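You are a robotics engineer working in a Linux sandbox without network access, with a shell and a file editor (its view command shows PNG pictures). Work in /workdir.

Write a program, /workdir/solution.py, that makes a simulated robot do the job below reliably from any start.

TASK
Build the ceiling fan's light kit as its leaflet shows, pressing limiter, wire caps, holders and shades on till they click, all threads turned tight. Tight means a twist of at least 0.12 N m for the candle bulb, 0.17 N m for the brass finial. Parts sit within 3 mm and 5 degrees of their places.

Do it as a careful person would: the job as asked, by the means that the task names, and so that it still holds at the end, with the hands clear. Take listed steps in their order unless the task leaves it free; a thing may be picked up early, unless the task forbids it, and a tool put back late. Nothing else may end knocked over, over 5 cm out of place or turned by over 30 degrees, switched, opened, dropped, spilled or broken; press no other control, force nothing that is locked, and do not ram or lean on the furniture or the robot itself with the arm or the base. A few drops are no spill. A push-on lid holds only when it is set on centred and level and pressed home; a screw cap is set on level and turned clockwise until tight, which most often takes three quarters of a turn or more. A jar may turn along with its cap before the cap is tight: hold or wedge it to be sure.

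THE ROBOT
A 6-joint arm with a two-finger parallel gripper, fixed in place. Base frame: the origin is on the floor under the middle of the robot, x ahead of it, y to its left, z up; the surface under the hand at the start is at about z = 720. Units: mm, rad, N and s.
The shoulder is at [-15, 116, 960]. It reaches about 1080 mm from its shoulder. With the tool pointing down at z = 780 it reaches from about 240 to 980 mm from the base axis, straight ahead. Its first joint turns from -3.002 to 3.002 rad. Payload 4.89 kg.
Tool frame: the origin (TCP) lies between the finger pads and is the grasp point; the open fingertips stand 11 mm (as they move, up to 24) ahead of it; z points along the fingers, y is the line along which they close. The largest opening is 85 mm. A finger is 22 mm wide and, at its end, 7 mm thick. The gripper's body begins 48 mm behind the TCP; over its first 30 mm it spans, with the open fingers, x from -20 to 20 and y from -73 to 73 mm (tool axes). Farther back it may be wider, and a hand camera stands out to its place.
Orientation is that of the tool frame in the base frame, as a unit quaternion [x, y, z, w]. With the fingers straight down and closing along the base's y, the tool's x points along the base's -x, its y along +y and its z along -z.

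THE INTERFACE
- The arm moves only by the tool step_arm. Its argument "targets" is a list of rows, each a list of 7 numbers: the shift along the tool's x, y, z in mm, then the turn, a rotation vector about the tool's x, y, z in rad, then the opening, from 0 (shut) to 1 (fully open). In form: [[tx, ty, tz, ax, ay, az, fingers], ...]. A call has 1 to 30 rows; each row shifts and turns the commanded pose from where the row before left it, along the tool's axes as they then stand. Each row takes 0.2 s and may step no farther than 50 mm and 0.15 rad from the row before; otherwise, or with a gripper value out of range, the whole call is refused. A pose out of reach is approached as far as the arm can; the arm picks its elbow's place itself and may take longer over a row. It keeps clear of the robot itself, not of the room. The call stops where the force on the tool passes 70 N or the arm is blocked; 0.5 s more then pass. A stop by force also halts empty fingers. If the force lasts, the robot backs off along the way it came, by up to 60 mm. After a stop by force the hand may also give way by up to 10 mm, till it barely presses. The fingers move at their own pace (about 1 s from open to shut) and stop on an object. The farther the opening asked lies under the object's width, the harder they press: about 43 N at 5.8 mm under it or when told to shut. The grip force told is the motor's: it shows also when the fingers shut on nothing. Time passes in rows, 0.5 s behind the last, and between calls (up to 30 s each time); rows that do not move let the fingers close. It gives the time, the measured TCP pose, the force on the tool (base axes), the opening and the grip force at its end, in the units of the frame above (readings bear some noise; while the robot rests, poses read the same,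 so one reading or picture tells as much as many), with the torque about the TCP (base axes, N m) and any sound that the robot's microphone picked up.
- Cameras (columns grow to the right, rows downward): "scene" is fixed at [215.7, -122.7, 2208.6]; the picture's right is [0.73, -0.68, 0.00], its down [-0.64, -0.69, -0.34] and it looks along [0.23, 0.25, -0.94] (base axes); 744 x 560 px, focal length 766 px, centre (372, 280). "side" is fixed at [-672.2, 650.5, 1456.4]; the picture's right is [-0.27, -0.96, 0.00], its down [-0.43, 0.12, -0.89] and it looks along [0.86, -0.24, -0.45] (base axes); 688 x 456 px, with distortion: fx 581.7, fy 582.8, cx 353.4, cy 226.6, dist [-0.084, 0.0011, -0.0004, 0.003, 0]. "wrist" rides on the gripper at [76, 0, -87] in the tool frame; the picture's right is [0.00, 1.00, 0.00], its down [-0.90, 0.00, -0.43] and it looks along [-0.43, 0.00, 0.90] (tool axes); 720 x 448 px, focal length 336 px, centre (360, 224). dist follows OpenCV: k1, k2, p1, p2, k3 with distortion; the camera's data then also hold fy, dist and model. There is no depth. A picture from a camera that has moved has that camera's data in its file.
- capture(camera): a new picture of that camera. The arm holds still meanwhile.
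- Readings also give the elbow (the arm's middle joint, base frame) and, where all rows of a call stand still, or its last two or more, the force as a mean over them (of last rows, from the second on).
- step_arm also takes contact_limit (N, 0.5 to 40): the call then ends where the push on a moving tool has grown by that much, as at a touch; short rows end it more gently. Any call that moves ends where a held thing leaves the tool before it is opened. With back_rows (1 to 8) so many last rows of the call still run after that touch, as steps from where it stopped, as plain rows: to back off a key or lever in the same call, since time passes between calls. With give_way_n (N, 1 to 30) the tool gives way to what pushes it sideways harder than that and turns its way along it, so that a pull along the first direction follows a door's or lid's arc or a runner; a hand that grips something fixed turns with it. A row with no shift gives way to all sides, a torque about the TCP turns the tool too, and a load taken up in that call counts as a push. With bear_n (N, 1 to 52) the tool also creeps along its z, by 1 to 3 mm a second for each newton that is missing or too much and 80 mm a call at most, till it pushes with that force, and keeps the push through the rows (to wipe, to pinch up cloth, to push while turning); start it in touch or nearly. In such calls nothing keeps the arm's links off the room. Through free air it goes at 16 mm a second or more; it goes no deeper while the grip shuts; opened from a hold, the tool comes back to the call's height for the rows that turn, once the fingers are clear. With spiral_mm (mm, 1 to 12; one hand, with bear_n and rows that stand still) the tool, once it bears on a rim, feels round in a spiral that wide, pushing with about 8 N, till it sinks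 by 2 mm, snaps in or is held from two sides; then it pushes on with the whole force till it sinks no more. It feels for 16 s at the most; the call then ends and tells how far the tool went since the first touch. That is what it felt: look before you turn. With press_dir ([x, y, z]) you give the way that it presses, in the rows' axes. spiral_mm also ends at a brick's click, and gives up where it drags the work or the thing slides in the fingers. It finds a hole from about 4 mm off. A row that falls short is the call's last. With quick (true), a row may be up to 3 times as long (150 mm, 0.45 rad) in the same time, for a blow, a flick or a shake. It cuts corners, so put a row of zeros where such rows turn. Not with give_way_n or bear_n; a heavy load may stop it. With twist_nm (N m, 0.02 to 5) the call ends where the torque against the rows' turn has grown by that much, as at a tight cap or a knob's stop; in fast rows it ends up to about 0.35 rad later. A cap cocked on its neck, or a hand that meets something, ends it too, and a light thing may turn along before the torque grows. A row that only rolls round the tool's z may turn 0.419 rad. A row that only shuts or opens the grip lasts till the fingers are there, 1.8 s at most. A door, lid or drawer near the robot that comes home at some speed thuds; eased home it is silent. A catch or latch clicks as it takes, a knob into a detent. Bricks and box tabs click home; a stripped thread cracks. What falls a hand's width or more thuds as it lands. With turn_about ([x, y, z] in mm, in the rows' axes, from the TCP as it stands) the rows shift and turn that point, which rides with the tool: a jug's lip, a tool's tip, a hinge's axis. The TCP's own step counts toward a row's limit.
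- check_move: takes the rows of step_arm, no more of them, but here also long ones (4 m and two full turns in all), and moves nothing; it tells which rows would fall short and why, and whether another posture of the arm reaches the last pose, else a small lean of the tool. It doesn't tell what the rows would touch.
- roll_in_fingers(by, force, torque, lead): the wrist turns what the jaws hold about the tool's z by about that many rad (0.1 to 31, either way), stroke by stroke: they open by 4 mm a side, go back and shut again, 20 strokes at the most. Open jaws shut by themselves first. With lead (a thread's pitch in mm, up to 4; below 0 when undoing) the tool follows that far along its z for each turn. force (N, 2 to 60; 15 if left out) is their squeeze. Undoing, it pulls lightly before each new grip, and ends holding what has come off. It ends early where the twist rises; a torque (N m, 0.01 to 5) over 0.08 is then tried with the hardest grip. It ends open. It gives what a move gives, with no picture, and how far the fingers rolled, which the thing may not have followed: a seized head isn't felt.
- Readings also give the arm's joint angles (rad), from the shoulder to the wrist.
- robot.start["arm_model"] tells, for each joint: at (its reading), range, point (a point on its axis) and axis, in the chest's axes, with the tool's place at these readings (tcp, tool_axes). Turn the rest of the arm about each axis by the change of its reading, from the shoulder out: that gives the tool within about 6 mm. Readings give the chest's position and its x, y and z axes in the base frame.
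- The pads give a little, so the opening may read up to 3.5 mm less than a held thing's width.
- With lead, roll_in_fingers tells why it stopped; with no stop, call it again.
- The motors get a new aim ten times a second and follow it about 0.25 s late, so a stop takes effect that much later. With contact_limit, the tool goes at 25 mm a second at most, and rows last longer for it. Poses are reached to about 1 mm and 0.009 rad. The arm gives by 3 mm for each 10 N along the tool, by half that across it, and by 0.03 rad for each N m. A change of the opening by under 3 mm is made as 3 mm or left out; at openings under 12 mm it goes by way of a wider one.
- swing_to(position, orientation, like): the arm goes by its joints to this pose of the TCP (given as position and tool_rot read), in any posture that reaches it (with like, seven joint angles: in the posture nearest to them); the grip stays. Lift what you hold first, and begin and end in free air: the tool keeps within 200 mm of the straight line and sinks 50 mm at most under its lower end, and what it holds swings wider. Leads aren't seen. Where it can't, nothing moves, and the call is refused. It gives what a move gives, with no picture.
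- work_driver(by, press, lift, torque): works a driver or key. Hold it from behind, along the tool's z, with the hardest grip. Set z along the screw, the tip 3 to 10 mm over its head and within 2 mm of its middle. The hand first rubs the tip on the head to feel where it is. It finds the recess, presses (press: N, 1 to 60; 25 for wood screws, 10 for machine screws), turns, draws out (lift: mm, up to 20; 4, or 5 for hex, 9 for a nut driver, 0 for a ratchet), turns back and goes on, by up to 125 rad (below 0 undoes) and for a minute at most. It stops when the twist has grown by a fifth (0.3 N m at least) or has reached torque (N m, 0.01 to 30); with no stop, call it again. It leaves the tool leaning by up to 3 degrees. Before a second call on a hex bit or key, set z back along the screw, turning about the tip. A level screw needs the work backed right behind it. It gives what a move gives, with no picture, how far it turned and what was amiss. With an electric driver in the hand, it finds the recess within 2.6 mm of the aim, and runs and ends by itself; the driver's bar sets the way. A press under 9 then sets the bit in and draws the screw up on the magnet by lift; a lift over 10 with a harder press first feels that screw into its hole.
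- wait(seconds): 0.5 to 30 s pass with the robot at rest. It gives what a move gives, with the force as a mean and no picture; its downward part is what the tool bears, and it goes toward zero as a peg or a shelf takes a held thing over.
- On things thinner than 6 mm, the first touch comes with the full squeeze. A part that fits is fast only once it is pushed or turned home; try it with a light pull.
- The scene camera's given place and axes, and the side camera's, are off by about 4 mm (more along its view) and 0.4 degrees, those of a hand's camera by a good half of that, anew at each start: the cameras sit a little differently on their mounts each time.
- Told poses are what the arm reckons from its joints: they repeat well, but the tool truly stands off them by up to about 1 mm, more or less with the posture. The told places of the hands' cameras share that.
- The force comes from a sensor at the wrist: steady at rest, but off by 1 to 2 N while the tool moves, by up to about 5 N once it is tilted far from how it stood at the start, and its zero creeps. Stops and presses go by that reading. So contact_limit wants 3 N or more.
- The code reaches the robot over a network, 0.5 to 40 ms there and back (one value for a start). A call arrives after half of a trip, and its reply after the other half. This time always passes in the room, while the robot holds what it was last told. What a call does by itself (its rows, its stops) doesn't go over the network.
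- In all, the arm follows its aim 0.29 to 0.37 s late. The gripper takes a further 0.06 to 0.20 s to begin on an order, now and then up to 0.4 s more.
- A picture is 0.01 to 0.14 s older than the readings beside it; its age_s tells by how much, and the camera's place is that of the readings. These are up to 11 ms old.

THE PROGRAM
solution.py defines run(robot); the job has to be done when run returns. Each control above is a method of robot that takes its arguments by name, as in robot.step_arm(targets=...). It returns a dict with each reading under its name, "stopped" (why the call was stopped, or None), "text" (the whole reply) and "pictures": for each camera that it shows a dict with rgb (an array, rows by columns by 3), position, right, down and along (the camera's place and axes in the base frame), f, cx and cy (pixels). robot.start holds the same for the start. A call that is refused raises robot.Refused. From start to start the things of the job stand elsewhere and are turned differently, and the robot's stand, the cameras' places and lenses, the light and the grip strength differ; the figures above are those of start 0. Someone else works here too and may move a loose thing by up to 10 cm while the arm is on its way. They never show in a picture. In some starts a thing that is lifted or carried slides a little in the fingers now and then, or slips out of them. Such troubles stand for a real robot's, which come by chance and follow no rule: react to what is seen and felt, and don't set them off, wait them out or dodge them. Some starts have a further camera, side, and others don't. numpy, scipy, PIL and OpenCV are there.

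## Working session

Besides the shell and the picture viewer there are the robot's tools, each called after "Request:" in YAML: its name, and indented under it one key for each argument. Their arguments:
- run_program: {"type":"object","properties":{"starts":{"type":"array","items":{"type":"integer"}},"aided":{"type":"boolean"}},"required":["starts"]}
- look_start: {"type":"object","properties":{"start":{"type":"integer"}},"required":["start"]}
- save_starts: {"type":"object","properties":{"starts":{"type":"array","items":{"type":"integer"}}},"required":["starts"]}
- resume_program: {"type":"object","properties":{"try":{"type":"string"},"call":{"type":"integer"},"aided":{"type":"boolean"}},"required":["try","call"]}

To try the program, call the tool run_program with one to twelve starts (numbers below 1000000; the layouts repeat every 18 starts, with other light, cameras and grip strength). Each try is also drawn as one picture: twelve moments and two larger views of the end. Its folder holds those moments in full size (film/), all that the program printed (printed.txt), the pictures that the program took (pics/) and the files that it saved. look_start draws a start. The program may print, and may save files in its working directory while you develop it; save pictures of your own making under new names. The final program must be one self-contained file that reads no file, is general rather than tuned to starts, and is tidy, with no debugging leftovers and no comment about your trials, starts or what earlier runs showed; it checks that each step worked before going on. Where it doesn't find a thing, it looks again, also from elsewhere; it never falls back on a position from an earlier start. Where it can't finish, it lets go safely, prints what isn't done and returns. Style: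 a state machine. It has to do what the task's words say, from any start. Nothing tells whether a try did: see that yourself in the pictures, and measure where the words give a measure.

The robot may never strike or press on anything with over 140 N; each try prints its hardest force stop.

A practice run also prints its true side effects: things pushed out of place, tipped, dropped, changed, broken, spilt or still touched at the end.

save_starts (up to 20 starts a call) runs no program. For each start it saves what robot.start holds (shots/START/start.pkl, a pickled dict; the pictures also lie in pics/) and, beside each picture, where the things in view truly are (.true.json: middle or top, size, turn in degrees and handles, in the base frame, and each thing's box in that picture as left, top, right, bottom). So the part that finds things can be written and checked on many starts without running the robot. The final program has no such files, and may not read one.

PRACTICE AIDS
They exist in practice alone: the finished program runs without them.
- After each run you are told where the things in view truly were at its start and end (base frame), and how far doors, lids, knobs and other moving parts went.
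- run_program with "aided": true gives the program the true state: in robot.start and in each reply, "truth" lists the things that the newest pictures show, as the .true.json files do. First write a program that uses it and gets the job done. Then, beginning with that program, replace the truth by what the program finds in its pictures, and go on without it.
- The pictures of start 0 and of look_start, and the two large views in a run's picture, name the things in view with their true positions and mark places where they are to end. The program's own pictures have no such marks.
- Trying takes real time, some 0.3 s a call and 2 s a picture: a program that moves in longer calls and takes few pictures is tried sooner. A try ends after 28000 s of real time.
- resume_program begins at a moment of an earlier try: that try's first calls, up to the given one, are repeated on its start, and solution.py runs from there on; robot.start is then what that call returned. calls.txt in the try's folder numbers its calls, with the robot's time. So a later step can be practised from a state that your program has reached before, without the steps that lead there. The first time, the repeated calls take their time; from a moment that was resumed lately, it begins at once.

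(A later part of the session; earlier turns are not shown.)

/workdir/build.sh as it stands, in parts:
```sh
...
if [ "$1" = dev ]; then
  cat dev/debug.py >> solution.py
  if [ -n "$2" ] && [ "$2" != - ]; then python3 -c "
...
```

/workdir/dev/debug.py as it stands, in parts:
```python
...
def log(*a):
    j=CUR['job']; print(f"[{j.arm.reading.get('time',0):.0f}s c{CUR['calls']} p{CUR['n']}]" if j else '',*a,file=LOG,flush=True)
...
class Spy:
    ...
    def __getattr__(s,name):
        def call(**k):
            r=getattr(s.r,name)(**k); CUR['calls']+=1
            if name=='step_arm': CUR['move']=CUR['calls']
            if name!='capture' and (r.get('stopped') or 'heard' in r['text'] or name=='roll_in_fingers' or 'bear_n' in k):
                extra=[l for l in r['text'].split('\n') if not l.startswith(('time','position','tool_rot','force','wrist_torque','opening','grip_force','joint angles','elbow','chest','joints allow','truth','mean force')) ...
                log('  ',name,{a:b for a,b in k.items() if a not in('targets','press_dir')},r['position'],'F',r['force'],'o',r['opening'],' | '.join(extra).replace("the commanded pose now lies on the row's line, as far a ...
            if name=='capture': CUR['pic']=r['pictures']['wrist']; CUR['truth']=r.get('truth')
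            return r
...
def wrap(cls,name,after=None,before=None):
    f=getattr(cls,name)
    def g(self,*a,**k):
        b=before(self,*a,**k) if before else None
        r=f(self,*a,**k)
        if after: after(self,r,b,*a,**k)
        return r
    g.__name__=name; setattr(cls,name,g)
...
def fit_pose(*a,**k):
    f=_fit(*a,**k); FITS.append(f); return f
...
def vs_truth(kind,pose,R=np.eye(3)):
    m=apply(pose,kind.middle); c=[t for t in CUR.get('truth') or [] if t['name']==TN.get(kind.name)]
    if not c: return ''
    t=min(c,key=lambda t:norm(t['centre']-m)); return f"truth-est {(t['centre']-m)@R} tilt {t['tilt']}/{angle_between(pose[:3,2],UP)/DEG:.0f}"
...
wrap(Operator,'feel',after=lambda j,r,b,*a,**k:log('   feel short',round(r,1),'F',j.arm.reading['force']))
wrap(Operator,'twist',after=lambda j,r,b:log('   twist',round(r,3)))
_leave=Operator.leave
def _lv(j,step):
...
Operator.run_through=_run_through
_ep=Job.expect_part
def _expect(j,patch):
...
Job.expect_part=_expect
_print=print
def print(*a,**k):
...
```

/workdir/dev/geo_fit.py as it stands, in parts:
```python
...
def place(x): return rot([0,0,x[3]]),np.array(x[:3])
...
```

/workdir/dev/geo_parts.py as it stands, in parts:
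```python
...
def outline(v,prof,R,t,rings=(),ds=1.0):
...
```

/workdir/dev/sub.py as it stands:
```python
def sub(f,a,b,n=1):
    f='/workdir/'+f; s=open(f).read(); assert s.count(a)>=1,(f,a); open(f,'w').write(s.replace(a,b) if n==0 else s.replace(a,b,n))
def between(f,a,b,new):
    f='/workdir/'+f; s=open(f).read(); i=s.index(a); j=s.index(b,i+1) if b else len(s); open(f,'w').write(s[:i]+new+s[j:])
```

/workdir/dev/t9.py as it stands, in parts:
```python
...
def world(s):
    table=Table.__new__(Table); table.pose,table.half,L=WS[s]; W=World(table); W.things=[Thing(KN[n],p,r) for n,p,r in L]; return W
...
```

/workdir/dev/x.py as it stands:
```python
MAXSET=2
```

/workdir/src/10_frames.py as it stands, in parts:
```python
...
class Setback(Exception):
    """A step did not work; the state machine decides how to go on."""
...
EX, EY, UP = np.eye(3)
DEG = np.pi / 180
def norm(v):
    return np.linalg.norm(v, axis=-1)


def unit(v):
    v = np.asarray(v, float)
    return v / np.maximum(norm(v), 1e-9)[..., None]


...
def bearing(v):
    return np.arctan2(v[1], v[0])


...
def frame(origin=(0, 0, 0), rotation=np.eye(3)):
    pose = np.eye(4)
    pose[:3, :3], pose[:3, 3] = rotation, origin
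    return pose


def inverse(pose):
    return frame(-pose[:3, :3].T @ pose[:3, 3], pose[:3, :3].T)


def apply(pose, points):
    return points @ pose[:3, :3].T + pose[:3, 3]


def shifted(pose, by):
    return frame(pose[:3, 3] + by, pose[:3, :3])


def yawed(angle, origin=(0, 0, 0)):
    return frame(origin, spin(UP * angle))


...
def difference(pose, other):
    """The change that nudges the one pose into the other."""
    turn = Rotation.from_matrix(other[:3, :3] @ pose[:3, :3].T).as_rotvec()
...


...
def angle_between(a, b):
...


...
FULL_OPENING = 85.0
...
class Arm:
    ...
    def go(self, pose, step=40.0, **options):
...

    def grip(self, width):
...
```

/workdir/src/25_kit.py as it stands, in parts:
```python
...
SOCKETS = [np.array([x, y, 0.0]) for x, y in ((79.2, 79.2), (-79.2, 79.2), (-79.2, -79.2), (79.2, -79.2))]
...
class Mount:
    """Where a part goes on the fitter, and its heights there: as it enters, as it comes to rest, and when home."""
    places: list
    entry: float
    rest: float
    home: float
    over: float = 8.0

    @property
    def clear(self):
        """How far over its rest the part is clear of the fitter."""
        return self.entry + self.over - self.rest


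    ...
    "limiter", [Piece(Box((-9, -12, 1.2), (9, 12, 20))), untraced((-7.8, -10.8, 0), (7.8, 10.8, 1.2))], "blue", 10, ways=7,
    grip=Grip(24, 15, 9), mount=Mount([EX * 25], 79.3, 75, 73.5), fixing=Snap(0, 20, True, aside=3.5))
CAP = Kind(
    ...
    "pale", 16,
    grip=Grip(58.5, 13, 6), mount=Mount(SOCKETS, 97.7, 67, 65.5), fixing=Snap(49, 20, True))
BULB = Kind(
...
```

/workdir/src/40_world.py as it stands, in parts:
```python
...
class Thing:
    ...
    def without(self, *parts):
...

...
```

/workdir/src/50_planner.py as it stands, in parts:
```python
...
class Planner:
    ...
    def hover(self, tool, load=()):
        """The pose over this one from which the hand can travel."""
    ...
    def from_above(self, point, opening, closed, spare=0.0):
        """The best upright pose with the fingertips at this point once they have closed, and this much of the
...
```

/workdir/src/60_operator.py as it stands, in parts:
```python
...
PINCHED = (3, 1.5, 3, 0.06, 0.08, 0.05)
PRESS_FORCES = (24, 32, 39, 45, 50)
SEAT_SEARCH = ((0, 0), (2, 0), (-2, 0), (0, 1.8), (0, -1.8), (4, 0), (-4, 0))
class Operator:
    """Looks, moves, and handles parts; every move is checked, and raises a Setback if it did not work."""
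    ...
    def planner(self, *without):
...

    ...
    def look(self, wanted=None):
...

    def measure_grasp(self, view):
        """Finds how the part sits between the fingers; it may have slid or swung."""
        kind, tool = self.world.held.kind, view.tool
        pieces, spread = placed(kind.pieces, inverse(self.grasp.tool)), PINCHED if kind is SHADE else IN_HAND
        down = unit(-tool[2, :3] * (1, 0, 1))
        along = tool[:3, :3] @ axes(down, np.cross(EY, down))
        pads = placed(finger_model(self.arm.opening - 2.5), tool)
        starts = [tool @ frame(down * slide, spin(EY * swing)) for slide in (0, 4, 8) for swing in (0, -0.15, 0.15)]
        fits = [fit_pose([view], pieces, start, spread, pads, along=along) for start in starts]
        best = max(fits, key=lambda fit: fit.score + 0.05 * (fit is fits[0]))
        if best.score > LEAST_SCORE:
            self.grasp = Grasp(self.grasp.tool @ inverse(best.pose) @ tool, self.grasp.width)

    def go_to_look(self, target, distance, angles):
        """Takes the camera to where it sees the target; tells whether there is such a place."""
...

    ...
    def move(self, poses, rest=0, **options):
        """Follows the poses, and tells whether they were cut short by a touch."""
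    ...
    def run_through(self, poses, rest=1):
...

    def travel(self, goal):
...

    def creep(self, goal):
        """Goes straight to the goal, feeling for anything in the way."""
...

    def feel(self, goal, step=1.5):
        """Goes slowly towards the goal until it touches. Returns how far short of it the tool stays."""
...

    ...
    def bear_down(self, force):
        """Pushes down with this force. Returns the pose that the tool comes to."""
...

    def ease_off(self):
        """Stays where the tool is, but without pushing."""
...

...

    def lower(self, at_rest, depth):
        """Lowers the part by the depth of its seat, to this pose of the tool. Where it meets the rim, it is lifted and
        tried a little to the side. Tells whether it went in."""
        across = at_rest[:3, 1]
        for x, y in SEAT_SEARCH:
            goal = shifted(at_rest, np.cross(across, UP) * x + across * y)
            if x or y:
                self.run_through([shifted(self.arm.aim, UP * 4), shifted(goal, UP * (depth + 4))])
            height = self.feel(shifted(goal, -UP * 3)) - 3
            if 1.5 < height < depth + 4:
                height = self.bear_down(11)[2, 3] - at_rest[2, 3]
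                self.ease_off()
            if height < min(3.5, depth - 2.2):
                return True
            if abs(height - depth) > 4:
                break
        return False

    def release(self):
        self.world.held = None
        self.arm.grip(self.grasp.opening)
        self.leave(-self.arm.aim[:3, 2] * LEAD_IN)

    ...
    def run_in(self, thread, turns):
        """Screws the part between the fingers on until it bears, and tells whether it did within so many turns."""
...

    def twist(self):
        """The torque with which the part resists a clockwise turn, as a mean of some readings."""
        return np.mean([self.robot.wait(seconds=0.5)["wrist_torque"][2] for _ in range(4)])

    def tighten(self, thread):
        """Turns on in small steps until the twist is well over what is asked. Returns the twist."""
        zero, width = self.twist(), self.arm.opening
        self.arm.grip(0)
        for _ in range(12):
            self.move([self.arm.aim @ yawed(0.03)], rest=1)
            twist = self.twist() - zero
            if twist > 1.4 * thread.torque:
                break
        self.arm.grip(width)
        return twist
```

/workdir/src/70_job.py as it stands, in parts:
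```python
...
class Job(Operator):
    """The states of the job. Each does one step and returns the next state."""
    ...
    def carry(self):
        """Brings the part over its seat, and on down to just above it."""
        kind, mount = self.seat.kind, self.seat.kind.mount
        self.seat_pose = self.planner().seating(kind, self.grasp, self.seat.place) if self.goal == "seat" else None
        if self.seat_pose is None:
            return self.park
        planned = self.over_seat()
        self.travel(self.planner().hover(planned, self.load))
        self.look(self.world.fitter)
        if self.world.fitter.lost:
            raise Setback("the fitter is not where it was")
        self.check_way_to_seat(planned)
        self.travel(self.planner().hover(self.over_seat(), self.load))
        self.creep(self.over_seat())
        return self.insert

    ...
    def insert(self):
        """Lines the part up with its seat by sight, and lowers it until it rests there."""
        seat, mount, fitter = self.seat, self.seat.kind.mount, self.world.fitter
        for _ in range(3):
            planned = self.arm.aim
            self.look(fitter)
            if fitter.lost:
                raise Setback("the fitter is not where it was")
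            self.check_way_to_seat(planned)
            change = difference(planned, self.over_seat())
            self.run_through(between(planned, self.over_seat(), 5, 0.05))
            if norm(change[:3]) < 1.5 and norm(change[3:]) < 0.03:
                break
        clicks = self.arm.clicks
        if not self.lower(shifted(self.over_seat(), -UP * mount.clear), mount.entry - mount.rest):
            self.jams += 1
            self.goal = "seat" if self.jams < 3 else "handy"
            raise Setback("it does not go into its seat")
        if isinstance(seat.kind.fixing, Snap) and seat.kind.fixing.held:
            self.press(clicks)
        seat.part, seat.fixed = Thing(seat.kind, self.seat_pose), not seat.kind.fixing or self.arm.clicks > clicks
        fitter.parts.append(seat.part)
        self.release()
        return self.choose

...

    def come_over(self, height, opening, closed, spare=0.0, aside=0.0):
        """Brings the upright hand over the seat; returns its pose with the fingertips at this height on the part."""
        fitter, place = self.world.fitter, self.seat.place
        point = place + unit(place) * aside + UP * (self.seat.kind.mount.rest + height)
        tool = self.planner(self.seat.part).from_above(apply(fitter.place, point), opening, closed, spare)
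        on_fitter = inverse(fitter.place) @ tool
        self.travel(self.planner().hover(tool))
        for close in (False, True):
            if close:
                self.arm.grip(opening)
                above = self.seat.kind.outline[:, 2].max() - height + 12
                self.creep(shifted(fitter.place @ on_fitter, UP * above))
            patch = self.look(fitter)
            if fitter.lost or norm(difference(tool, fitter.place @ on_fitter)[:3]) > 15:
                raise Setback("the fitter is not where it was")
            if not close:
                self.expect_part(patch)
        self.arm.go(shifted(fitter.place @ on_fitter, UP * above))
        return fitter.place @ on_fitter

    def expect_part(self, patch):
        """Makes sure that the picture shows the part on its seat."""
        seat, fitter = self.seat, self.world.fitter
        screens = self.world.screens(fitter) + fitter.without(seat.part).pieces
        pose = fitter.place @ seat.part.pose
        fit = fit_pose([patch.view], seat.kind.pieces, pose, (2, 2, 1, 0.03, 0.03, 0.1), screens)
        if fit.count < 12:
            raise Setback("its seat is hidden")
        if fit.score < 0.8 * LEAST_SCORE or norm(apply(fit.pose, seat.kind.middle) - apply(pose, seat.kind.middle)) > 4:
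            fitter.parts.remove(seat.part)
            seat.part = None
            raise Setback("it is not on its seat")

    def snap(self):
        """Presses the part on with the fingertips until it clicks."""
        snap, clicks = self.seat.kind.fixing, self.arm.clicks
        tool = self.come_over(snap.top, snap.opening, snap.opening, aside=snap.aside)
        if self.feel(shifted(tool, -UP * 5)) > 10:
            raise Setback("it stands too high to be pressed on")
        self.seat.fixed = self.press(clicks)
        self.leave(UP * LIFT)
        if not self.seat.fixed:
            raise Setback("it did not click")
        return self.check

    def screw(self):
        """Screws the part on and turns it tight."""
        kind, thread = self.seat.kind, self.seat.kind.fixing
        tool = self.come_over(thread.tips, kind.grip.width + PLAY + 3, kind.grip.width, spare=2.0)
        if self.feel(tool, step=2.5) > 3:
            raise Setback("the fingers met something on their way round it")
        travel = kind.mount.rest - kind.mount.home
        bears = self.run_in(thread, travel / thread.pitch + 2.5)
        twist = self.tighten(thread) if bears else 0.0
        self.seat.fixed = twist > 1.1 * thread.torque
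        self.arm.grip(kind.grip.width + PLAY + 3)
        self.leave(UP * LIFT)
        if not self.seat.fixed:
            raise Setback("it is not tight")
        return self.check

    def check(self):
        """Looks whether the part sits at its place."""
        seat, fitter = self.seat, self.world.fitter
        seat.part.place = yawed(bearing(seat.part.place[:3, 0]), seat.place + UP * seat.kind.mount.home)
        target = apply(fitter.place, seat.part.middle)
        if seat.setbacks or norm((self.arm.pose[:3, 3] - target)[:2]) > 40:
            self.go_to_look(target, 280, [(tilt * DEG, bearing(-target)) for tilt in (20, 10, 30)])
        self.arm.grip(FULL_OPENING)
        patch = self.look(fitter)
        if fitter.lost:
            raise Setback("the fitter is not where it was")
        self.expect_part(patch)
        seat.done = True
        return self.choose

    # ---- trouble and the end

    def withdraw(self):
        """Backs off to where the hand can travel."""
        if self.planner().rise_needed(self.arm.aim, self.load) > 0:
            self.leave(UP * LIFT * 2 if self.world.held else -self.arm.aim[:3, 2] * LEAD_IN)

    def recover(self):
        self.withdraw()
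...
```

```bash
cd /workdir; cut -c1-220 runs/029_start0/log.txt
```

```text
open yaw 0.0 o 37.5 F [0.0, 0.4, 0.2] T 0.01 [('fan light fitter', -49.0, [511.0, 313.0, 791.0]), ('brass finial', -170.0, [511.0, 313.0, 865.0])] 
hard yaw 0.0 o 24.1 F [-0.5, 0.5, 1.0] T 0.11 [('fan light fitter', -49.0, [511.0, 313.0, 791.0]), ('brass finial', -170.0, [511.0, 313.0, 865.0])] 
bear yaw 0.1 o 24.1 F [-3.2, -1.2, 14.7] T -0.05 [('fan light fitter', -49.0, [511.0, 313.0, 791.0]), ('brass finial', -170.0, [511.0, 313.0, 865.0])] 
step0 yaw 1.2 o 24.1 F [-3.5, -0.7, 14.8] T 0.22 [('fan light fitter', -49.0, [511.0, 313.0, 791.0]), ('brass finial', -171.0, [511.0, 313.0, 865.0])] 
step1 yaw 2.9 o 24.1 F [-3.7, -1.2, 14.6] T 0.26 [('fan light fitter', -49.0, [511.0, 313.0, 791.0]), ('brass finial', -172.0, [511.0, 313.0, 865.0])] 
step2 yaw 4.4 o 24.1 F [-3.4, -1.1, 15.2] T 0.26 [('fan light fitter', -49.0, [511.0, 313.0, 791.0]), ('brass finial', -173.0, [511.0, 313.0, 865.0])] 
step3 yaw 6.0 o 24.1 F [-2.9, -0.8, 15.3] T 0.32 [('fan light fitter', -49.0, [511.0, 313.0, 791.0]), ('brass finial', -174.0, [511.0, 313.0, 865.0])] 
step4 yaw 7.9 o 24.1 F [-3.2, -1.7, 14.8] T 0.36 [('fan light fitter', -49.0, [511.0, 313.0, 791.0]), ('brass finial', -175.0, [511.0, 313.0, 865.0])] 
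step5 yaw 9.3 o 24.1 F [-3.5, -2.0, 14.9] T 0.38 [('fan light fitter', -49.0, [511.0, 313.0, 791.0]), ('brass finial', -177.0, [511.0, 313.0, 865.0])] 
step6 yaw 11.3 o 24.1 F [-3.3, -1.5, 14.7] T 0.41 [('fan light fitter', -49.0, [511.0, 313.0, 791.0]), ('brass finial', -178.0, [511.0, 313.0, 865.0])] 
step7 yaw 12.7 o 24.1 F [-0.6, 1.6, 12.4] T 0.39 [('fan light fitter', -49.0, [511.0, 313.0, 791.0]), ('brass finial', -178.0, [511.0, 313.0, 865.0])] 
step8 yaw 14.5 o 24.1 F [-2.9, -0.8, 12.8] T 0.44 [('fan light fitter', -49.0, [511.0, 313.0, 791.0]), ('brass finial', -179.0, [511.0, 313.0, 865.0])] 
step9 yaw 16.2 o 24.1 F [-1.6, 0.5, 11.9] T 0.44 [('fan light fitter', -49.0, [511.0, 313.0, 791.0]), ('brass finial', -180.0, [511.0, 313.0, 865.0])] 
step10 yaw 18.3 o 24.1 F [-0.9, 1.5, 12.0] T 0.44 [('fan light fitter', -49.0, [511.0, 313.0, 791.0]), ('brass finial', -180.0, [511.0, 313.0, 865.0])] 
step11 yaw 19.8 o 24.4 F [-0.9, 0.8, 12.3] T 0.38 [('fan light fitter', -49.0, [511.0, 313.0, 791.0]), ('brass finial', -180.0, [511.0, 313.0, 865.0])] 
open yaw 20.6 o 40.3 F [-0.1, 0.2, 1.0] T 0.0 [('fan light fitter', -49.0, [511.0, 313.0, 791.0]), ('brass finial', 180.0, [511.0, 313.0, 865.0])] 
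roll 0.3 the twist at the wrist rose to the torque asked for 0.0 yaw 21.8 o 36.7 F [-0.5, -0.3, 0.3] T -0.01 [('fan light fitter', -54.0, [511.0, 313.0, 791.0]), ('brass finial', 175.0, [511.0, 313.0, 865.0])] 
roll 0.5 None 0.995 yaw -280.6 o 35.6 F [0.0, -0.1, 0.5] T 0.0 [('fan light fitter', -68.0, [510.0, 313.0, 791.0]), ('brass finial', 159.0, [510.0, 313.0, 865.0])] 
back0 yaw -282.8 o 24.1 F [-2.2, -3.4, 14.7] T -0.04 [('fan light fitter', -68.0, [510.0, 313.0, 791.0]), ('brass finial', 159.0, [510.0, 313.0, 865.0])] 
back1 yaw -284.6 o 24.1 F [-3.4, -1.0, 14.7] T -0.23 [('fan light fitter', -68.0, [510.0, 313.0, 791.0]), ('brass finial', 160.0, [510.0, 313.0, 865.0])] 
back2 yaw -286.9 o 23.5 F [-3.8, -1.6, 12.2] T -0.38 [('fan light fitter', -68.0, [510.0, 313.0, 791.0]), ('brass finial', 160.0, [510.0, 313.0, 865.0])] 
back3 yaw -289.2 o 23.5 F [-3.4, -0.7, 12.6] T -0.38 [('fan light fitter', -68.0, [510.0, 313.0, 791.0]), ('brass finial', 162.0, [510.0, 313.0, 865.0])] 
back4 yaw -291.6 o 23.5 F [-1.6, -2.9, 11.6] T -0.33 [('fan light fitter', -68.0, [510.0, 313.0, 791.0]), ('brass finial', 164.0, [510.0, 313.0, 865.0])] 
back5 yaw -293.9 o 23.5 F [-3.2, -1.1, 12.7] T -0.25 [('fan light fitter', -68.0, [510.0, 313.0, 791.0]), ('brass finial', 166.0, [510.0, 313.0, 865.0])] 
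back6 yaw -296.2 o 23.5 F [-3.3, -0.1, 12.4] T -0.21 [('fan light fitter', -68.0, [510.0, 313.0, 791.0]), ('brass finial', 169.0, [510.0, 313.0, 865.0])] 
back7 yaw -298.7 o 23.5 F [-1.5, -2.6, 12.2] T -0.16 [('fan light fitter', -68.0, [510.0, 313.0, 791.0]), ('brass finial', 171.0, [510.0, 313.0, 865.0])] 
back8 yaw -301.1 o 23.5 F [-2.0, -3.0, 12.5] T -0.11 [('fan light fitter', -68.0, [510.0, 313.0, 791.0]), ('brass finial', 174.0, [510.0, 313.0, 865.0])] 
back9 yaw -303.4 o 23.5 F [-1.7, -2.3, 11.8] T -0.09 [('fan light fitter', -68.0, [510.0, 313.0, 791.0]), ('brass finial', 176.0, [510.0, 313.0, 865.0])] 
back10 yaw -305.6 o 23.5 F [-1.1, -2.2, 12.2] T -0.08 [('fan light fitter', -68.0, [510.0, 313.0, 791.0]), ('brass finial', 178.0, [510.0, 313.0, 865.0])] 
back11 yaw -308.0 o 23.5 F [-1.6, -2.4, 12.8] T -0.03 [('fan light fitter', -68.0, [510.0, 313.0, 791.0]), ('brass finial', -179.0, [510.0, 313.0, 865.0])] 
back12 yaw -310.5 o 23.5 F [-1.2, -2.5, 12.6] T -0.04 [('fan light fitter', -68.0, [510.0, 313.0, 791.0]), ('brass finial', -177.0, [510.0, 313.0, 865.0])] 
back13 yaw -312.4 o 23.5 F [-1.0, -2.9, 12.4] T -0.05 [('fan light fitter', -68.0, [510.0, 313.0, 791.0]), ('brass finial', -175.0, [510.0, 313.0, 866.0])] 
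open yaw -312.4 o 40.3 F [0.2, -0.2, 0.8] T -0.01 [('fan light fitter', -68.0, [510.0, 313.0, 791.0]), ('brass finial', -175.0, [510.0, 313.0, 866.0])] 
```

```bash
cd /workdir
python3 - <<'EOF'
exec(open('/workdir/dev/sub.py').read())
sub('src/25_kit.py','''    """Where a part goes on the fitter, and its heights there: as it enters, as it comes to rest, and when home."""''','''    """Where a part goes on the fitter, and its heights there: as it enters, as it comes to rest, and when home. It is
    brought to somewhat over its entry, and may bind somewhat over its rest."""''')
sub('src/25_kit.py','''    over: float = 8.0
''','''    over: float = 8.0
    binds: float = 3.5
''')
sub('src/25_kit.py','Mount([EX * 25], 79.3, 75, 73.5)','Mount([EX * 25], 79.3, 75, 73.5, binds=2.1)')
sub('src/25_kit.py','Mount(SOCKETS, 97.7, 67, 65.5)','Mount(SOCKETS, 97.7, 67, 65.5, binds=18)')
between('src/60_operator.py','    def lower(self','    def release','''    def lower(self, at_rest, mount):
        """Lowers the part into its seat, to this pose of the tool. Where it meets the rim, it is lifted and tried a
        little to the side. Tells whether it went in."""
        across, depth = at_rest[:3, 1], mount.entry - mount.rest
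        for x, y in SEAT_SEARCH:
            goal = shifted(at_rest, np.cross(across, UP) * x + across * y)
            if x or y:
                self.run_through([shifted(self.arm.aim, UP * 4), shifted(goal, UP * (depth + 4))])
            height = self.feel(shifted(goal, -UP * 3)) - 3
            if 1.5 < height < depth + 4:
                height = self.bear_down(11)[2, 3] - at_rest[2, 3]
                self.ease_off()
            if height < mount.binds:
                return True
            if abs(height - depth) > 4:
                break
        return False

''')
sub('src/70_job.py','-UP * mount.clear), mount.entry - mount.rest):','-UP * mount.clear), mount):')
between('src/60_operator.py','    def twist(self):',None,'''    def tighten(self, thread):
        """Turns on in small steps until the twist is well over what is asked, and tells whether it got there. The hand
        bears down meanwhile, so that the fitter does not turn along."""
        zero, twists = self.robot.wait(seconds=0.5)["wrist_torque"][2], [0.0]
        self.arm.grip(0)
        self.bear_down(15)
        while len(twists) < 15 and min(twists[-2:]) < 1.45 * thread.torque:
            self.move([self.arm.aim @ yawed(0.03)])
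            twists.append(self.arm.reading["wrist_torque"][2] - zero)
        self.ease_off()
        return sorted(twists)[-2] > 1.2 * thread.torque
''')
sub('src/70_job.py','''        bears = self.run_in(thread, travel / thread.pitch + 2.5)
        twist = self.tighten(thread) if bears else 0.0
        self.seat.fixed = twist > 1.1 * thread.torque
''','''        self.seat.fixed = self.run_in(thread, travel / thread.pitch + 2.5) and self.tighten(thread)
''')
between('src/70_job.py','    def come_over(self','    def snap(self)','''    def come_over(self, height, opening, closed, spare=0.0, aside=0.0):
        """Brings the upright hand over the part on its seat; returns its pose with the fingertips at this height on
        the part."""
        seat, fitter = self.seat, self.world.fitter
        point = seat.part.place[:3, 3] + unit(seat.place) * aside + UP * height
        tool = self.planner(seat.part).from_above(apply(fitter.place, point), opening, closed, spare)
        on_part = inverse(fitter.place @ seat.part.place) @ tool
        above = UP * (seat.kind.outline[:, 2].max() - height + 12)
        self.travel(self.planner().hover(tool))
        self.find_part()
        if norm(difference(tool, fitter.place @ seat.part.place @ on_part)[:2]) > 15:
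            raise Setback("the fitter is not where it was")
        self.arm.grip(opening)
        self.creep(shifted(fitter.place @ seat.part.place @ on_part, above))
        self.look_at_fitter()
        tool = fitter.place @ seat.part.place @ on_part
        self.arm.go(shifted(tool, above))
        return tool

    def find_part(self):
        """Makes sure that the part is on its seat, and notes how high it stands. Returns its pose on the fitter."""
        seat, fitter, mount = self.seat, self.world.fitter, self.seat.kind.mount
        view = self.look_at_fitter().view
        screens = self.world.screens(fitter) + fitter.without(seat.part).pieces
        guesses = [fitter.place @ frame(seat.place + UP * z, seat.part.place[:3, :3])
                   for z in np.arange(mount.home, mount.rest + mount.binds, 3.5)]
        fit = max((fit_pose([view], seat.kind.pieces, guess, ON_SEAT, screens) for guess in guesses), key=lambda fit: fit.score)
        if fit.count < 12:
            raise Setback("its seat is hidden")
        pose = inverse(fitter.place) @ fit.pose
        if fit.score < LEAST_SCORE or norm(pose[:2, 3] - seat.place[:2]) > 4:
            fitter.parts.remove(seat.part)
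            seat.part = None
            raise Setback("it is not on its seat")
        seat.part.place = frame(seat.place + UP * pose[2, 3], seat.part.place[:3, :3])
        return pose

''')
between('src/70_job.py','    def check(self):','    # ---- trouble','''    def check(self):
        """Looks whether the part sits at its place."""
        seat = self.seat
        home = seat.place + UP * seat.kind.mount.home
        target = apply(self.world.fitter.place, seat.part.middle)
        if seat.setbacks or norm((self.arm.pose[:3, 3] - target)[:2]) > 40:
            self.go_to_look(target, 280, [(tilt * DEG, bearing(-target)) for tilt in (20, 10, 30)])
        self.arm.grip(FULL_OPENING)
        pose = self.find_part()
        if norm(pose[:3, 3] - home) > 3.5 or angle_between(pose[:3, 2], UP) > 5 * DEG:
            seat.fixed = not seat.kind.fixing
            raise Setback("it does not sit at its place")
        seat.part.place, seat.done = frame(home, seat.part.place[:3, :3]), True
        return self.choose

''')
sub('src/70_job.py','''        self.look(self.world.fitter)
        if self.world.fitter.lost:
            raise Setback("the fitter is not where it was")
        self.check_way''','''        self.look_at_fitter()
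        self.check_way''')
sub('src/70_job.py','''            self.look(fitter)
            if fitter.lost:
                raise Setback("the fitter is not where it was")
''','''            self.look_at_fitter()
''')
sub('src/60_operator.py','''    def measure_grasp(self''','''    def look_at_fitter(self):
        patch = self.look(self.world.fitter)
        if self.world.fitter.lost:
            raise Setback("the fitter is not where it was")
        return patch

    def measure_grasp(self''')
sub('src/60_operator.py','PRESS_FORCES =','ON_SEAT = (0.5, 0.5, 2, 0.03, 0.03, 0.1)\nPRESS_FORCES =')
sub('dev/debug.py',"wrap(Operator,'twist',after=lambda j,r,b:log('   twist',round(r,3)))\n","""_ti=Operator.tighten
def _tighten(j,thread):
    CUR['tw']=[]; r=_ti(j,thread); log('   twists',CUR['tw'],r); return r
Operator.tighten=_tighten
""")
sub('dev/debug.py',"if name=='step_arm': CUR['move']=CUR['calls']","if name!='capture': CUR['move']=CUR['calls']; CUR.setdefault('tw',[]).append(r['wrist_torque'][2])")
between('dev/debug.py','_ep=Job.expect_part','_print=print','''_fp=Job.find_part
def _find(j):
    s=j.seat
    try: return _fp(j)
    finally:
        n=len(np.arange(s.kind.mount.home,s.kind.mount.rest+s.kind.mount.binds,3.5)); f=max(FITS[-n:],key=lambda f:f.score); p=inverse(j.world.fitter.place)@f.pose
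        log('   part off home',p[:3,3]-s.place-UP*s.kind.mount.home,'tilt',round(angle_between(p[:3,2],UP)/DEG,1),[round(float(f.score),2) for f in FITS[-n:]],f.count,vs_truth(s.kind,f.pose))
Job.find_part=_find
''')
sub('dev/debug.py',"TN={","TN={'finial':'brass finial',")
EOF
ls runs/027_start0/state_* | tr '\n' ' '; ./build.sh dev runs/027_start0/state_273.pkl dev/x.py
```

```text
runs/027_start0/state_198.pkl runs/027_start0/state_199.pkl runs/027_start0/state_201.pkl runs/027_start0/state_224.pkl runs/027_start0/state_273.pkl 2004 solution.py
```

Request:
resume_program:
  try: "027_start0"
  call: 273
  aided: true

```text
start 0: the program ran to its end; ended at 1881 s after 506 calls; force stops 0; side effects: lk shade2 is still touched; picture: runs/030_start0/film.png
truly, at the start (base frame, mm): fan light fitter middle [511.0, 313.0, 791.0], turned -49.0 degrees; hub cover middle [853.0, 213.0, 747.0], turned 170.0 degrees; shade holder middle [558.0, 105.0, 730.0], turned -49.0 degrees; candle bulb middle [645.0, 464.0, 738.0], turned 163.0 degrees; glass shade middle [304.0, 694.0, 768.0], turned -138.0 degrees; shade holder middle [609.0, -7.0, 730.0], turned -41.0 degrees; candle bulb middle [649.0, 213.0, 738.0], turned 171.0 degrees; glass shade middle [414.0, 591.0, 768.0], turned 175.0 degrees; shade holder middle [858.0, -130.0, 730.0], turned -92.0 degrees; candle bulb middle [759.0, 275.0, 738.0], turned 9.0 degrees; glass shade middle [330.0, 449.0, 768.0], turned -42.0 degrees; shade holder middle [888.0, 43.0, 730.0], turned 15.0 degrees; candle bulb middle [684.0, 15.0, 738.0], turned 127.0 degrees; glass shade middle [216.0, 565.0, 768.0], turned 152.0 degrees; wire cap middle [409.0, 211.0, 727.0], turned 26.0 degrees; wire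 cap middle [441.0, 189.0, 727.0], turned 64.0 degrees
truly, at the end (base frame, mm): fan light fitter middle [509.0, 304.0, 791.0], turned -44.0 degrees; hub cover middle [510.0, 304.0, 821.0], turned -166.0 degrees; shade holder middle [620.0, 305.0, 809.0], turned 118.0 degrees; candle bulb middle [621.0, 306.0, 848.0], turned -50.0 degrees; glass shade middle [304.0, 694.0, 768.0], turned -138.0 degrees; shade holder middle [507.0, 416.0, 796.0], turned 9.0 degrees; candle bulb middle [397.0, 301.0, 848.0], turned -73.0 degrees; glass shade middle [414.0, 591.0, 768.0], turned 175.0 degrees; shade holder middle [397.0, 301.0, 797.0], turned -155.0 degrees; candle bulb middle [507.0, 416.0, 848.0], turned 84.0 degrees; glass shade middle [619.0, 304.0, 856.0], turned 61.0 degrees; shade holder middle [512.0, 192.0, 797.0], turned -17.0 degrees; candle bulb middle [512.0, 192.0, 848.0], turned -78.0 degrees; glass shade middle [216.0, 565.0, 768.0], turned 152.0 degrees; brass finial middle [509.0, 304.0, 865.0], turned -172.0 degrees; light kit leaflet middle [775.0, 576.0, 853.0], turned -44.0 degrees
bulb: it is not on its seat
bulb: the fitter is not where it was
shade: it does not go into its seat
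shade: it does not go into its seat
shade: it does not go into its seat
dev stop
```

```bash
cd /workdir; cat > dev/lg.sh <<'EOF'
#!/bin/bash
# compact log: lg.sh run [from] [to]
cat /workdir/runs/$1*/log.txt | sed -n "${2:-1},${3:-9999}p" | grep -vE "CHOOSE|contact_limit" | sed -E 's/ real [0-9]+s//; s/origin moved \(tool axes\) //; s/scores \[ *([0-9]+)[ 0-9]*\]/s\1/; s/ +/ /g; s/\[ /[/g; s/ \]/]/g; s/step_arm //; s/truth-est/te/; s/-0\.([] ])/0\1/g; s/^\[[0-9]+s (c[0-9]+ p[0-9]+)\]/\1/; s/expected middle/exp/' | cut -c1-${W:-170}
EOF
chmod +x dev/lg.sh; dev/lg.sh 030 1 140
```

```text
c273 p0 plan holder [558.9 104.3 731.] seat w 58 lean 0
c273 p0 FETCH holder
c275 p1 saw holder [-0.3 0.1 -0.3 0 0. 1.2] score 0.67 n195 te [-0.6 0.6 -0.7] tilt 0/0
c278 p2 saw holder [0.1 0.3 0. 0 0.1 5.8] score 0.66 n337 te [-0.7 0.3 -0.7] tilt 0/0
c280 p2 feel short -0.0 F [0.0, 0.0, 1.0]
c283 p2 in hand: [-0.1 -0.3 0.2 0.1 0. 0.] s68 407 te [0.9 0.7 0.6] tilt 0/0
c283 p3 BIAS at grip: middle [-0.3 -0.3 0.4] turn [0.1 -0.1 -0.1] exp [0 0.3 15.6] opening 58.5 0.68
c284 p3 CARRY holder
c287 p3 in hand: [-0.2 -0.3 0.4 0.1 0 0.1] s68 405 te [0. -0.2 0.5] tilt 0/0
c287 p4 saw fitter [0 0.1 -0.8 0.1 -0.2 0] score 0.71 n378 te [-0.9 -0.4 -0.8] tilt 0/0
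c289 p4 INSERT holder
c290 p4 in hand: [-0.1 0 0.1 -0.1 -0.1 0.] s68 406 te [-0.5 0.9 0.5] tilt 0/0
c290 p5 saw fitter [-0.3 0.1 0.2 0 0.3 0.1] score 0.57 n172 te [-0.9 -0.5 -1.] tilt 0/0
c293 p5 feel short 16.1 F [-1.0, 0.4, 0.5]
c294 p5 {'bear_n': 11} [623.4, 306.0, 824.3] F [-2.9, -1.1, 9.5] o 58.5 
c296 p5 {'bear_n': 24} [623.5, 306.0, 816.6] F [-5.5, -2.0, 19.9] o 58.5 
c297 p5 {'bear_n': 32} [624.5, 306.0, 808.5] F [-6.1, -2.6, 27.8] o 58.0 heard: snap
c300 p5 CHECK holder
c302 p6 saw fitter [-0.6 -0.7 0 -0.1 0.3 0.1] score 0.64 n754 te [-0.7 0. -1.] tilt 0/1
c302 p6 part off home [-0.2 0. 0.6] tilt 0.6 [0.78, 0.78, 0.64, 0.49, 0.39, 0.23] 223 te [-0.4 0. 0.2] tilt 0/1
c302 p6 plan holder [610.1 -7.1 730.8] seat w 58 lean 0
c302 p6 FETCH holder
c304 p7 saw holder [0. -0.1 -0.6 -0.2 -0.1 -0.2] score 0.70 n309 te [-1.1 0.1 -0.2] tilt 0/0
c307 p8 saw holder [0 0.2 0. -0.1 -0.1 0.3] score 0.72 n336 te [-1. -0.1 -0.2] tilt 0/0
c309 p8 feel short -0.7 F [0.0, 0.0, 0.7]
c312 p8 in hand: [-0.1 0.4 0.4 0.1 0.4 -0.3] s69 402 te [-0.5 0.3 0.5] tilt 0/1
c312 p9 BIAS at grip: middle [-0.5 0.4 0.8] turn [0. 0.2 -0.2] exp [-0.1 -0.4 15.1] opening 58.0 0.7
c313 p9 CARRY holder
c315 p9 in hand: [-0.2 0.4 0.4 0.1 0.4 -0.3] s67 402 te [-0.1 0.7 0.2] tilt 1/0
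c315 p10 saw fitter [1. 0.2 -0.2 0 -0.7 0.1] score 0.61 n740 te [-0.8 -0.2 -0.9] tilt 0/0
c317 p10 INSERT holder
c318 p10 in hand: [-0.2 0 0.2 0.1 -0.3 0] s64 400 te [-0.9 -0.2 0.7] tilt 0/0
c318 p11 saw fitter [0.5 0. 0. 0. -0.2 -0.1] score 0.55 n520 te [-1. -0.2 -0.9] tilt 0/0
c321 p11 feel short 16.3 F [-0.8, 0.9, 0.1]
c322 p11 {'bear_n': 11} [519.2, 424.7, 818.7] F [-1.0, -0.6, 3.6] o 58.0 
c324 p11 {'bear_n': 24} [519.7, 424.8, 811.6] F [-4.0, -2.9, 14.9] o 58.0 heard: snap
c327 p11 CHECK holder
c329 p12 saw fitter [0.1 -0.3 -0.2 -0.1 0 0.] score 0.63 n902 te [-1.1 0. -0.7] tilt 0/0
c329 p12 part off home [-0.3 -0.3 0.6] tilt 0.4 [0.78, 0.78, 0.64, 0.53, 0.52, 0.24] 217 te [-0.8 0.2 -0.3] tilt 1/0
c329 p12 plan holder [889.6 42.8 731.] seat w 58 lean 0
c329 p12 FETCH holder
c331 p13 saw holder [-0.2 0.2 -0.2 0 -0.1 -2.4] score 0.74 n310 te [-1.4 0 -0.7] tilt 0/0
c334 p14 saw holder [-0.3 -0.3 0 -0.1 0.1 -0.6] score 0.73 n338 te [-1.1 0.3 -0.7] tilt 0/0
c336 p14 feel short 0.5 F [0.1, -0.1, 1.0]
c339 p14 in hand: [-0.1 -0.3 0 0. 0.4 0.2] s70 410 te [-0.2 0.1 1.] tilt 0/0
c339 p15 BIAS at grip: middle [-0.3 -0.3 0.2] turn [0. 0.3 0.3] exp [-0.1 0.3 16.2] opening 58.5 0.71
c340 p15 CARRY holder
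c342 p15 in hand: [-0.1 -0.3 -0.1 0.1 0.5 0.2] s60 408 te [-0.1 0.8 0.8] tilt 0/1
c342 p16 saw fitter [-0.2 0.7 0.5 0.3 0.4 -0.1] score 0.70 n434 te [-1.5 -0.3 -1.2] tilt 0/0
c344 p16 INSERT holder
c345 p16 in hand: [-0.1 0 0.1 -0.1 0 0.] s65 406 te [0. 1. 0.5] tilt 1/0
c345 p17 saw fitter [0.1 0.9 0.1 0.4 -0.1 -0.1] score 0.53 n222 te [-1.4 -0.6 -1.4] tilt 0/1
c348 p17 feel short 17.0 F [-0.4, 0.0, 0.4]
c349 p17 {'bear_n': 11} [505.0, 200.5, 824.9] F [-0.4, -3.0, 10.5] o 58.5 
c351 p17 {'bear_n': 24} [505.0, 200.2, 817.8] F [-2.7, -3.2, 18.8] o 58.5 
c352 p17 {'bear_n': 32} [505.1, 200.6, 809.4] F [-4.1, -1.9, 23.0] o 58.0 heard: snap
c355 p17 CHECK holder
c357 p18 saw fitter [0.1 -0.7 -0.2 -0.3 0. 0.1] score 0.58 n823 te [-1.6 -0.3 -1.1] tilt 0/0
c357 p18 part off home [-0.1 0 0.7] tilt 2.6 [0.75, 0.61, 0.61, 0.49, 0.29, 0.34] 218 te [-1.3 -0.2 0.5] tilt 2/3
c357 p18 plan holder [858.8 -130.8 731.] seat w 58 lean 0
c357 p18 FETCH holder
c359 p19 saw holder [-0.2 0.2 -0.1 -0.2 0 2.3] score 0.68 n319 te [-0.6 0.6 -0.9] tilt 0/0
c362 p20 saw holder [-0.2 -0.2 -0.1 -0.1 0 2.1] score 0.73 n340 te [-0.4 0.7 -0.7] tilt 0/0
c364 p20 feel short -0.0 F [0.2, 0.0, 0.5]
c367 p20 in hand: [0 0 0.1 -0.1 0.7 0.] s70 398 te [-0.6 0.8 1.] tilt 0/1
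c367 p21 BIAS at grip: middle [-0.5 0 0.4] turn [-0.1 0.4 0.2] exp [-0.2 0 15.8] opening 57.7 0.71
c368 p21 CARRY holder
c370 p21 in hand: [0. 0 0. 0. 0.7 0] s57 397 te [1.1 0 0.7] tilt 1/1
c370 p22 saw fitter [0.2 -0.5 0.4 -0.3 -0.3 0.1] score 0.67 n464 te [-1.4 -0.2 -1.6] tilt 0/0
c372 p22 INSERT holder
c373 p22 in hand: [-0.2 0. 0.2 0. -0.1 -0.1] s62 396 te [1.2 0.4 0.4] tilt 1/1
c373 p23 saw fitter [-0.8 0.3 0.5 0.1 0.2 0.2] score 0.46 n223 te [-0.9 -0.3 -2.] tilt 0/0
c376 p23 feel short 14.2 F [-0.4, 0.0, 0.3]
c377 p23 {'bear_n': 11} [399.7, 320.1, 819.0] F [-0.5, 0.0, 4.2] o 57.7 
c379 p23 {'bear_n': 24} [399.9, 320.4, 812.4] F [-4.8, -1.6, 17.3] o 57.7 heard: snap
c382 p23 CHECK holder
c384 p24 saw fitter [1.5 -0.4 -0.4 -0.2 -0.7 -0.2] score 0.60 n880 te [-1.5 -0.1 -1.7] tilt 0/1
c384 p24 part off home [0 0.2 0.5] tilt 0.3 [0.76, 0.76, 0.61, 0.46, 0.36, 0.27] 217 te [-0.9 -0.4 0.2] tilt 0/1
c384 p24 plan bulb [646.5 464.3 738.3] seat w 34 lean 26
c384 p24 FETCH bulb
c387 p25 saw bulb [-0.2 0.1 0. 0. 0. -0.3] score 0.80 n65 te [-1.3 -0.4 -0.4] tilt 95/95
c390 p26 saw bulb [-0.4 -0.2 0.1 0.1 0.2 0.1] score 0.81 n141 te [-1. -0.2 -0.5] tilt 95/95
c392 p26 feel short 0.3 F [0.0, -0.1, 0.8]
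c395 p26 in hand: [-0.4 0.3 0.5 -0.2 -0.7 -0.1] s73 116 te [-0.5 0.3 -0.1] tilt 95/94
c395 p27 BIAS at grip: middle [-0.2 0.3 -0.3] turn [-0.1 0.1 0.] exp [1.5 -0.4 15.4] opening 33.9 0.72
c396 p27 CARRY bulb
c398 p27 in hand: [-0.1 0.5 -1.9 -1.1 2. -0.4] s57 118 te [0.5 0.3 1.] tilt 1/2
c398 p28 saw fitter [0. 0. 0. 0. 0. 0.] score 0.60 n880 te [-1.5 -0.1 -1.7] tilt 0/1
c400 p28 INSERT bulb
c401 p28 in hand: [0 0.1 -0.6 -0.1 0.7 0.] s58 118 te [0.4 0. 1.2] tilt 2/1
c401 p29 saw fitter [-1.7 0.6 -0.8 0.2 0.7 0.1] score 0.47 n1095 te [-0.7 -0.6 -0.9] tilt 0/0
c403 p29 in hand: [0.1 -0.1 -0.4 0. 0.5 -0.1] s54 119 te [0.5 -0.1 0.9] tilt 3/0
c403 p30 saw fitter [-0.3 -0.3 0.1 0 0. 0.1] score 0.46 n1102 te [-0.4 -0.3 -1.] tilt 0/0
c406 p30 feel short 13.0 F [1.1, 0.7, 2.5]
c407 p30 {'bear_n': 11} [629.4, 294.1, 871.3] F [1.8, -0.4, 9.1] o 33.9 
c411 p30 feel short 13.3 F [1.0, 0.8, 2.3]
c412 p30 {'bear_n': 11} [628.0, 295.2, 871.5] F [0.8, 0.5, 11.9] o 33.9 
c416 p30 feel short 3.2 F [2.0, 1.0, 0.8]
c418 p30 SCREW bulb
c420 p31 saw fitter [1.3 -0.3 0.1 0 0. -0.5] score 0.61 n1016 te [-0.8 0 -1.1] tilt 0/0
c420 p31 part off home [0. 0 6.8] tilt 0.3 [0.87, 0.9, 0.91, 0.9] 98 te [-1.5 -0.3 -0.5] tilt 0/0
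c423 p32 saw fitter [0.1 -0.2 0.1 -0.1 0. 0.1] score 0.63 n997 te [-0.9 0. -1.2] tilt 0/0
c425 p32 feel short 0.9 F [0.4, 0.5, 0.2]
c426 p32 roll_in_fingers {'by': 12.566370614359172, 'force': 15, 'torque': 0.08, 'lead': 2.5} [624.1, 304.9, 866.7] F [0.1, 0.1, 0.1] o 48.4 fingers rolled: 12.566 | stro
c427 p32 roll_in_fingers {'by': 12.566370614359172, 'force': 15, 'torque': 0.08, 'lead': 2.5} [624.0, 304.7, 864.7] F [-0.1, 0.3, 0.1] o 48.4 fingers rolled: 5.533 | stro
c430 p32 {'bear_n': 15} [624.1, 304.7, 864.9] F [-3.1, -0.7, 14.6] o 33.6 
c436 p32 twists [0.0, 0.0, -0.01, 0.13, 0.14, 0.16, 0.18, 0.19, 0.19] True
c438 p32 CHECK bulb
c440 p33 saw fitter [0.5 -0.5 -0.5 -0.3 -0.1 -0.5] score 0.55 n901 te [-1.2 0.2 -0.7] tilt 0/0
c440 p33 part off home [0 -0.3 -0.6] tilt 0.4 [0.8, 0.78, 0.72, 0.32] 94 te [-0.8 -0.1 0.] tilt 0/0
c440 p33 plan bulb [760.8 274.8 738.3] seat w 34 lean 26
c440 p33 FETCH bulb
c442 p34 saw bulb [-0.5 0.4 0.1 0. 0 0.] score 0.76 n65 te [-1.3 -0.1 -0.4] tilt 95/95
c445 p35 saw bulb [-0.1 0 -0.3 0. -0.2 0.1] score 0.74 n146 te [-1.1 -0.1 -0.1] tilt 95/95
c447 p35 feel short -1.0 F [0.1, -0.1, 1.1]
c450 p35 in hand: [-0.1 0.4 0.2 -0.2 0. 0] s68 117 te [1. -0.2 0.6] tilt 95/95
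c450 p36 BIAS at grip: middle [-0.2 0.4 1.2] turn [-0.1 -2.5 0] exp [1.7 -0.3 14.3] opening 33.9 0.67
c451 p36 CARRY bulb
c454 p36 in hand: [0.6 0.5 -1.4 -0.9 1.7 -0.2] s74 120 te [0.7 -0.6 0.4] tilt 1/1
c454 p37 saw fitter [-0.6 1. 0 0.4 0.1 -0.1] score 0.63 n499 te [-0.7 -0.3 -0.6] tilt 0/0
c456 p37 INSERT bulb
c457 p37 in hand: [0.1 0. -0.4 0 0.5 0.] s66 121 te [-0.1 -0.6 0.6] tilt 2/1
```

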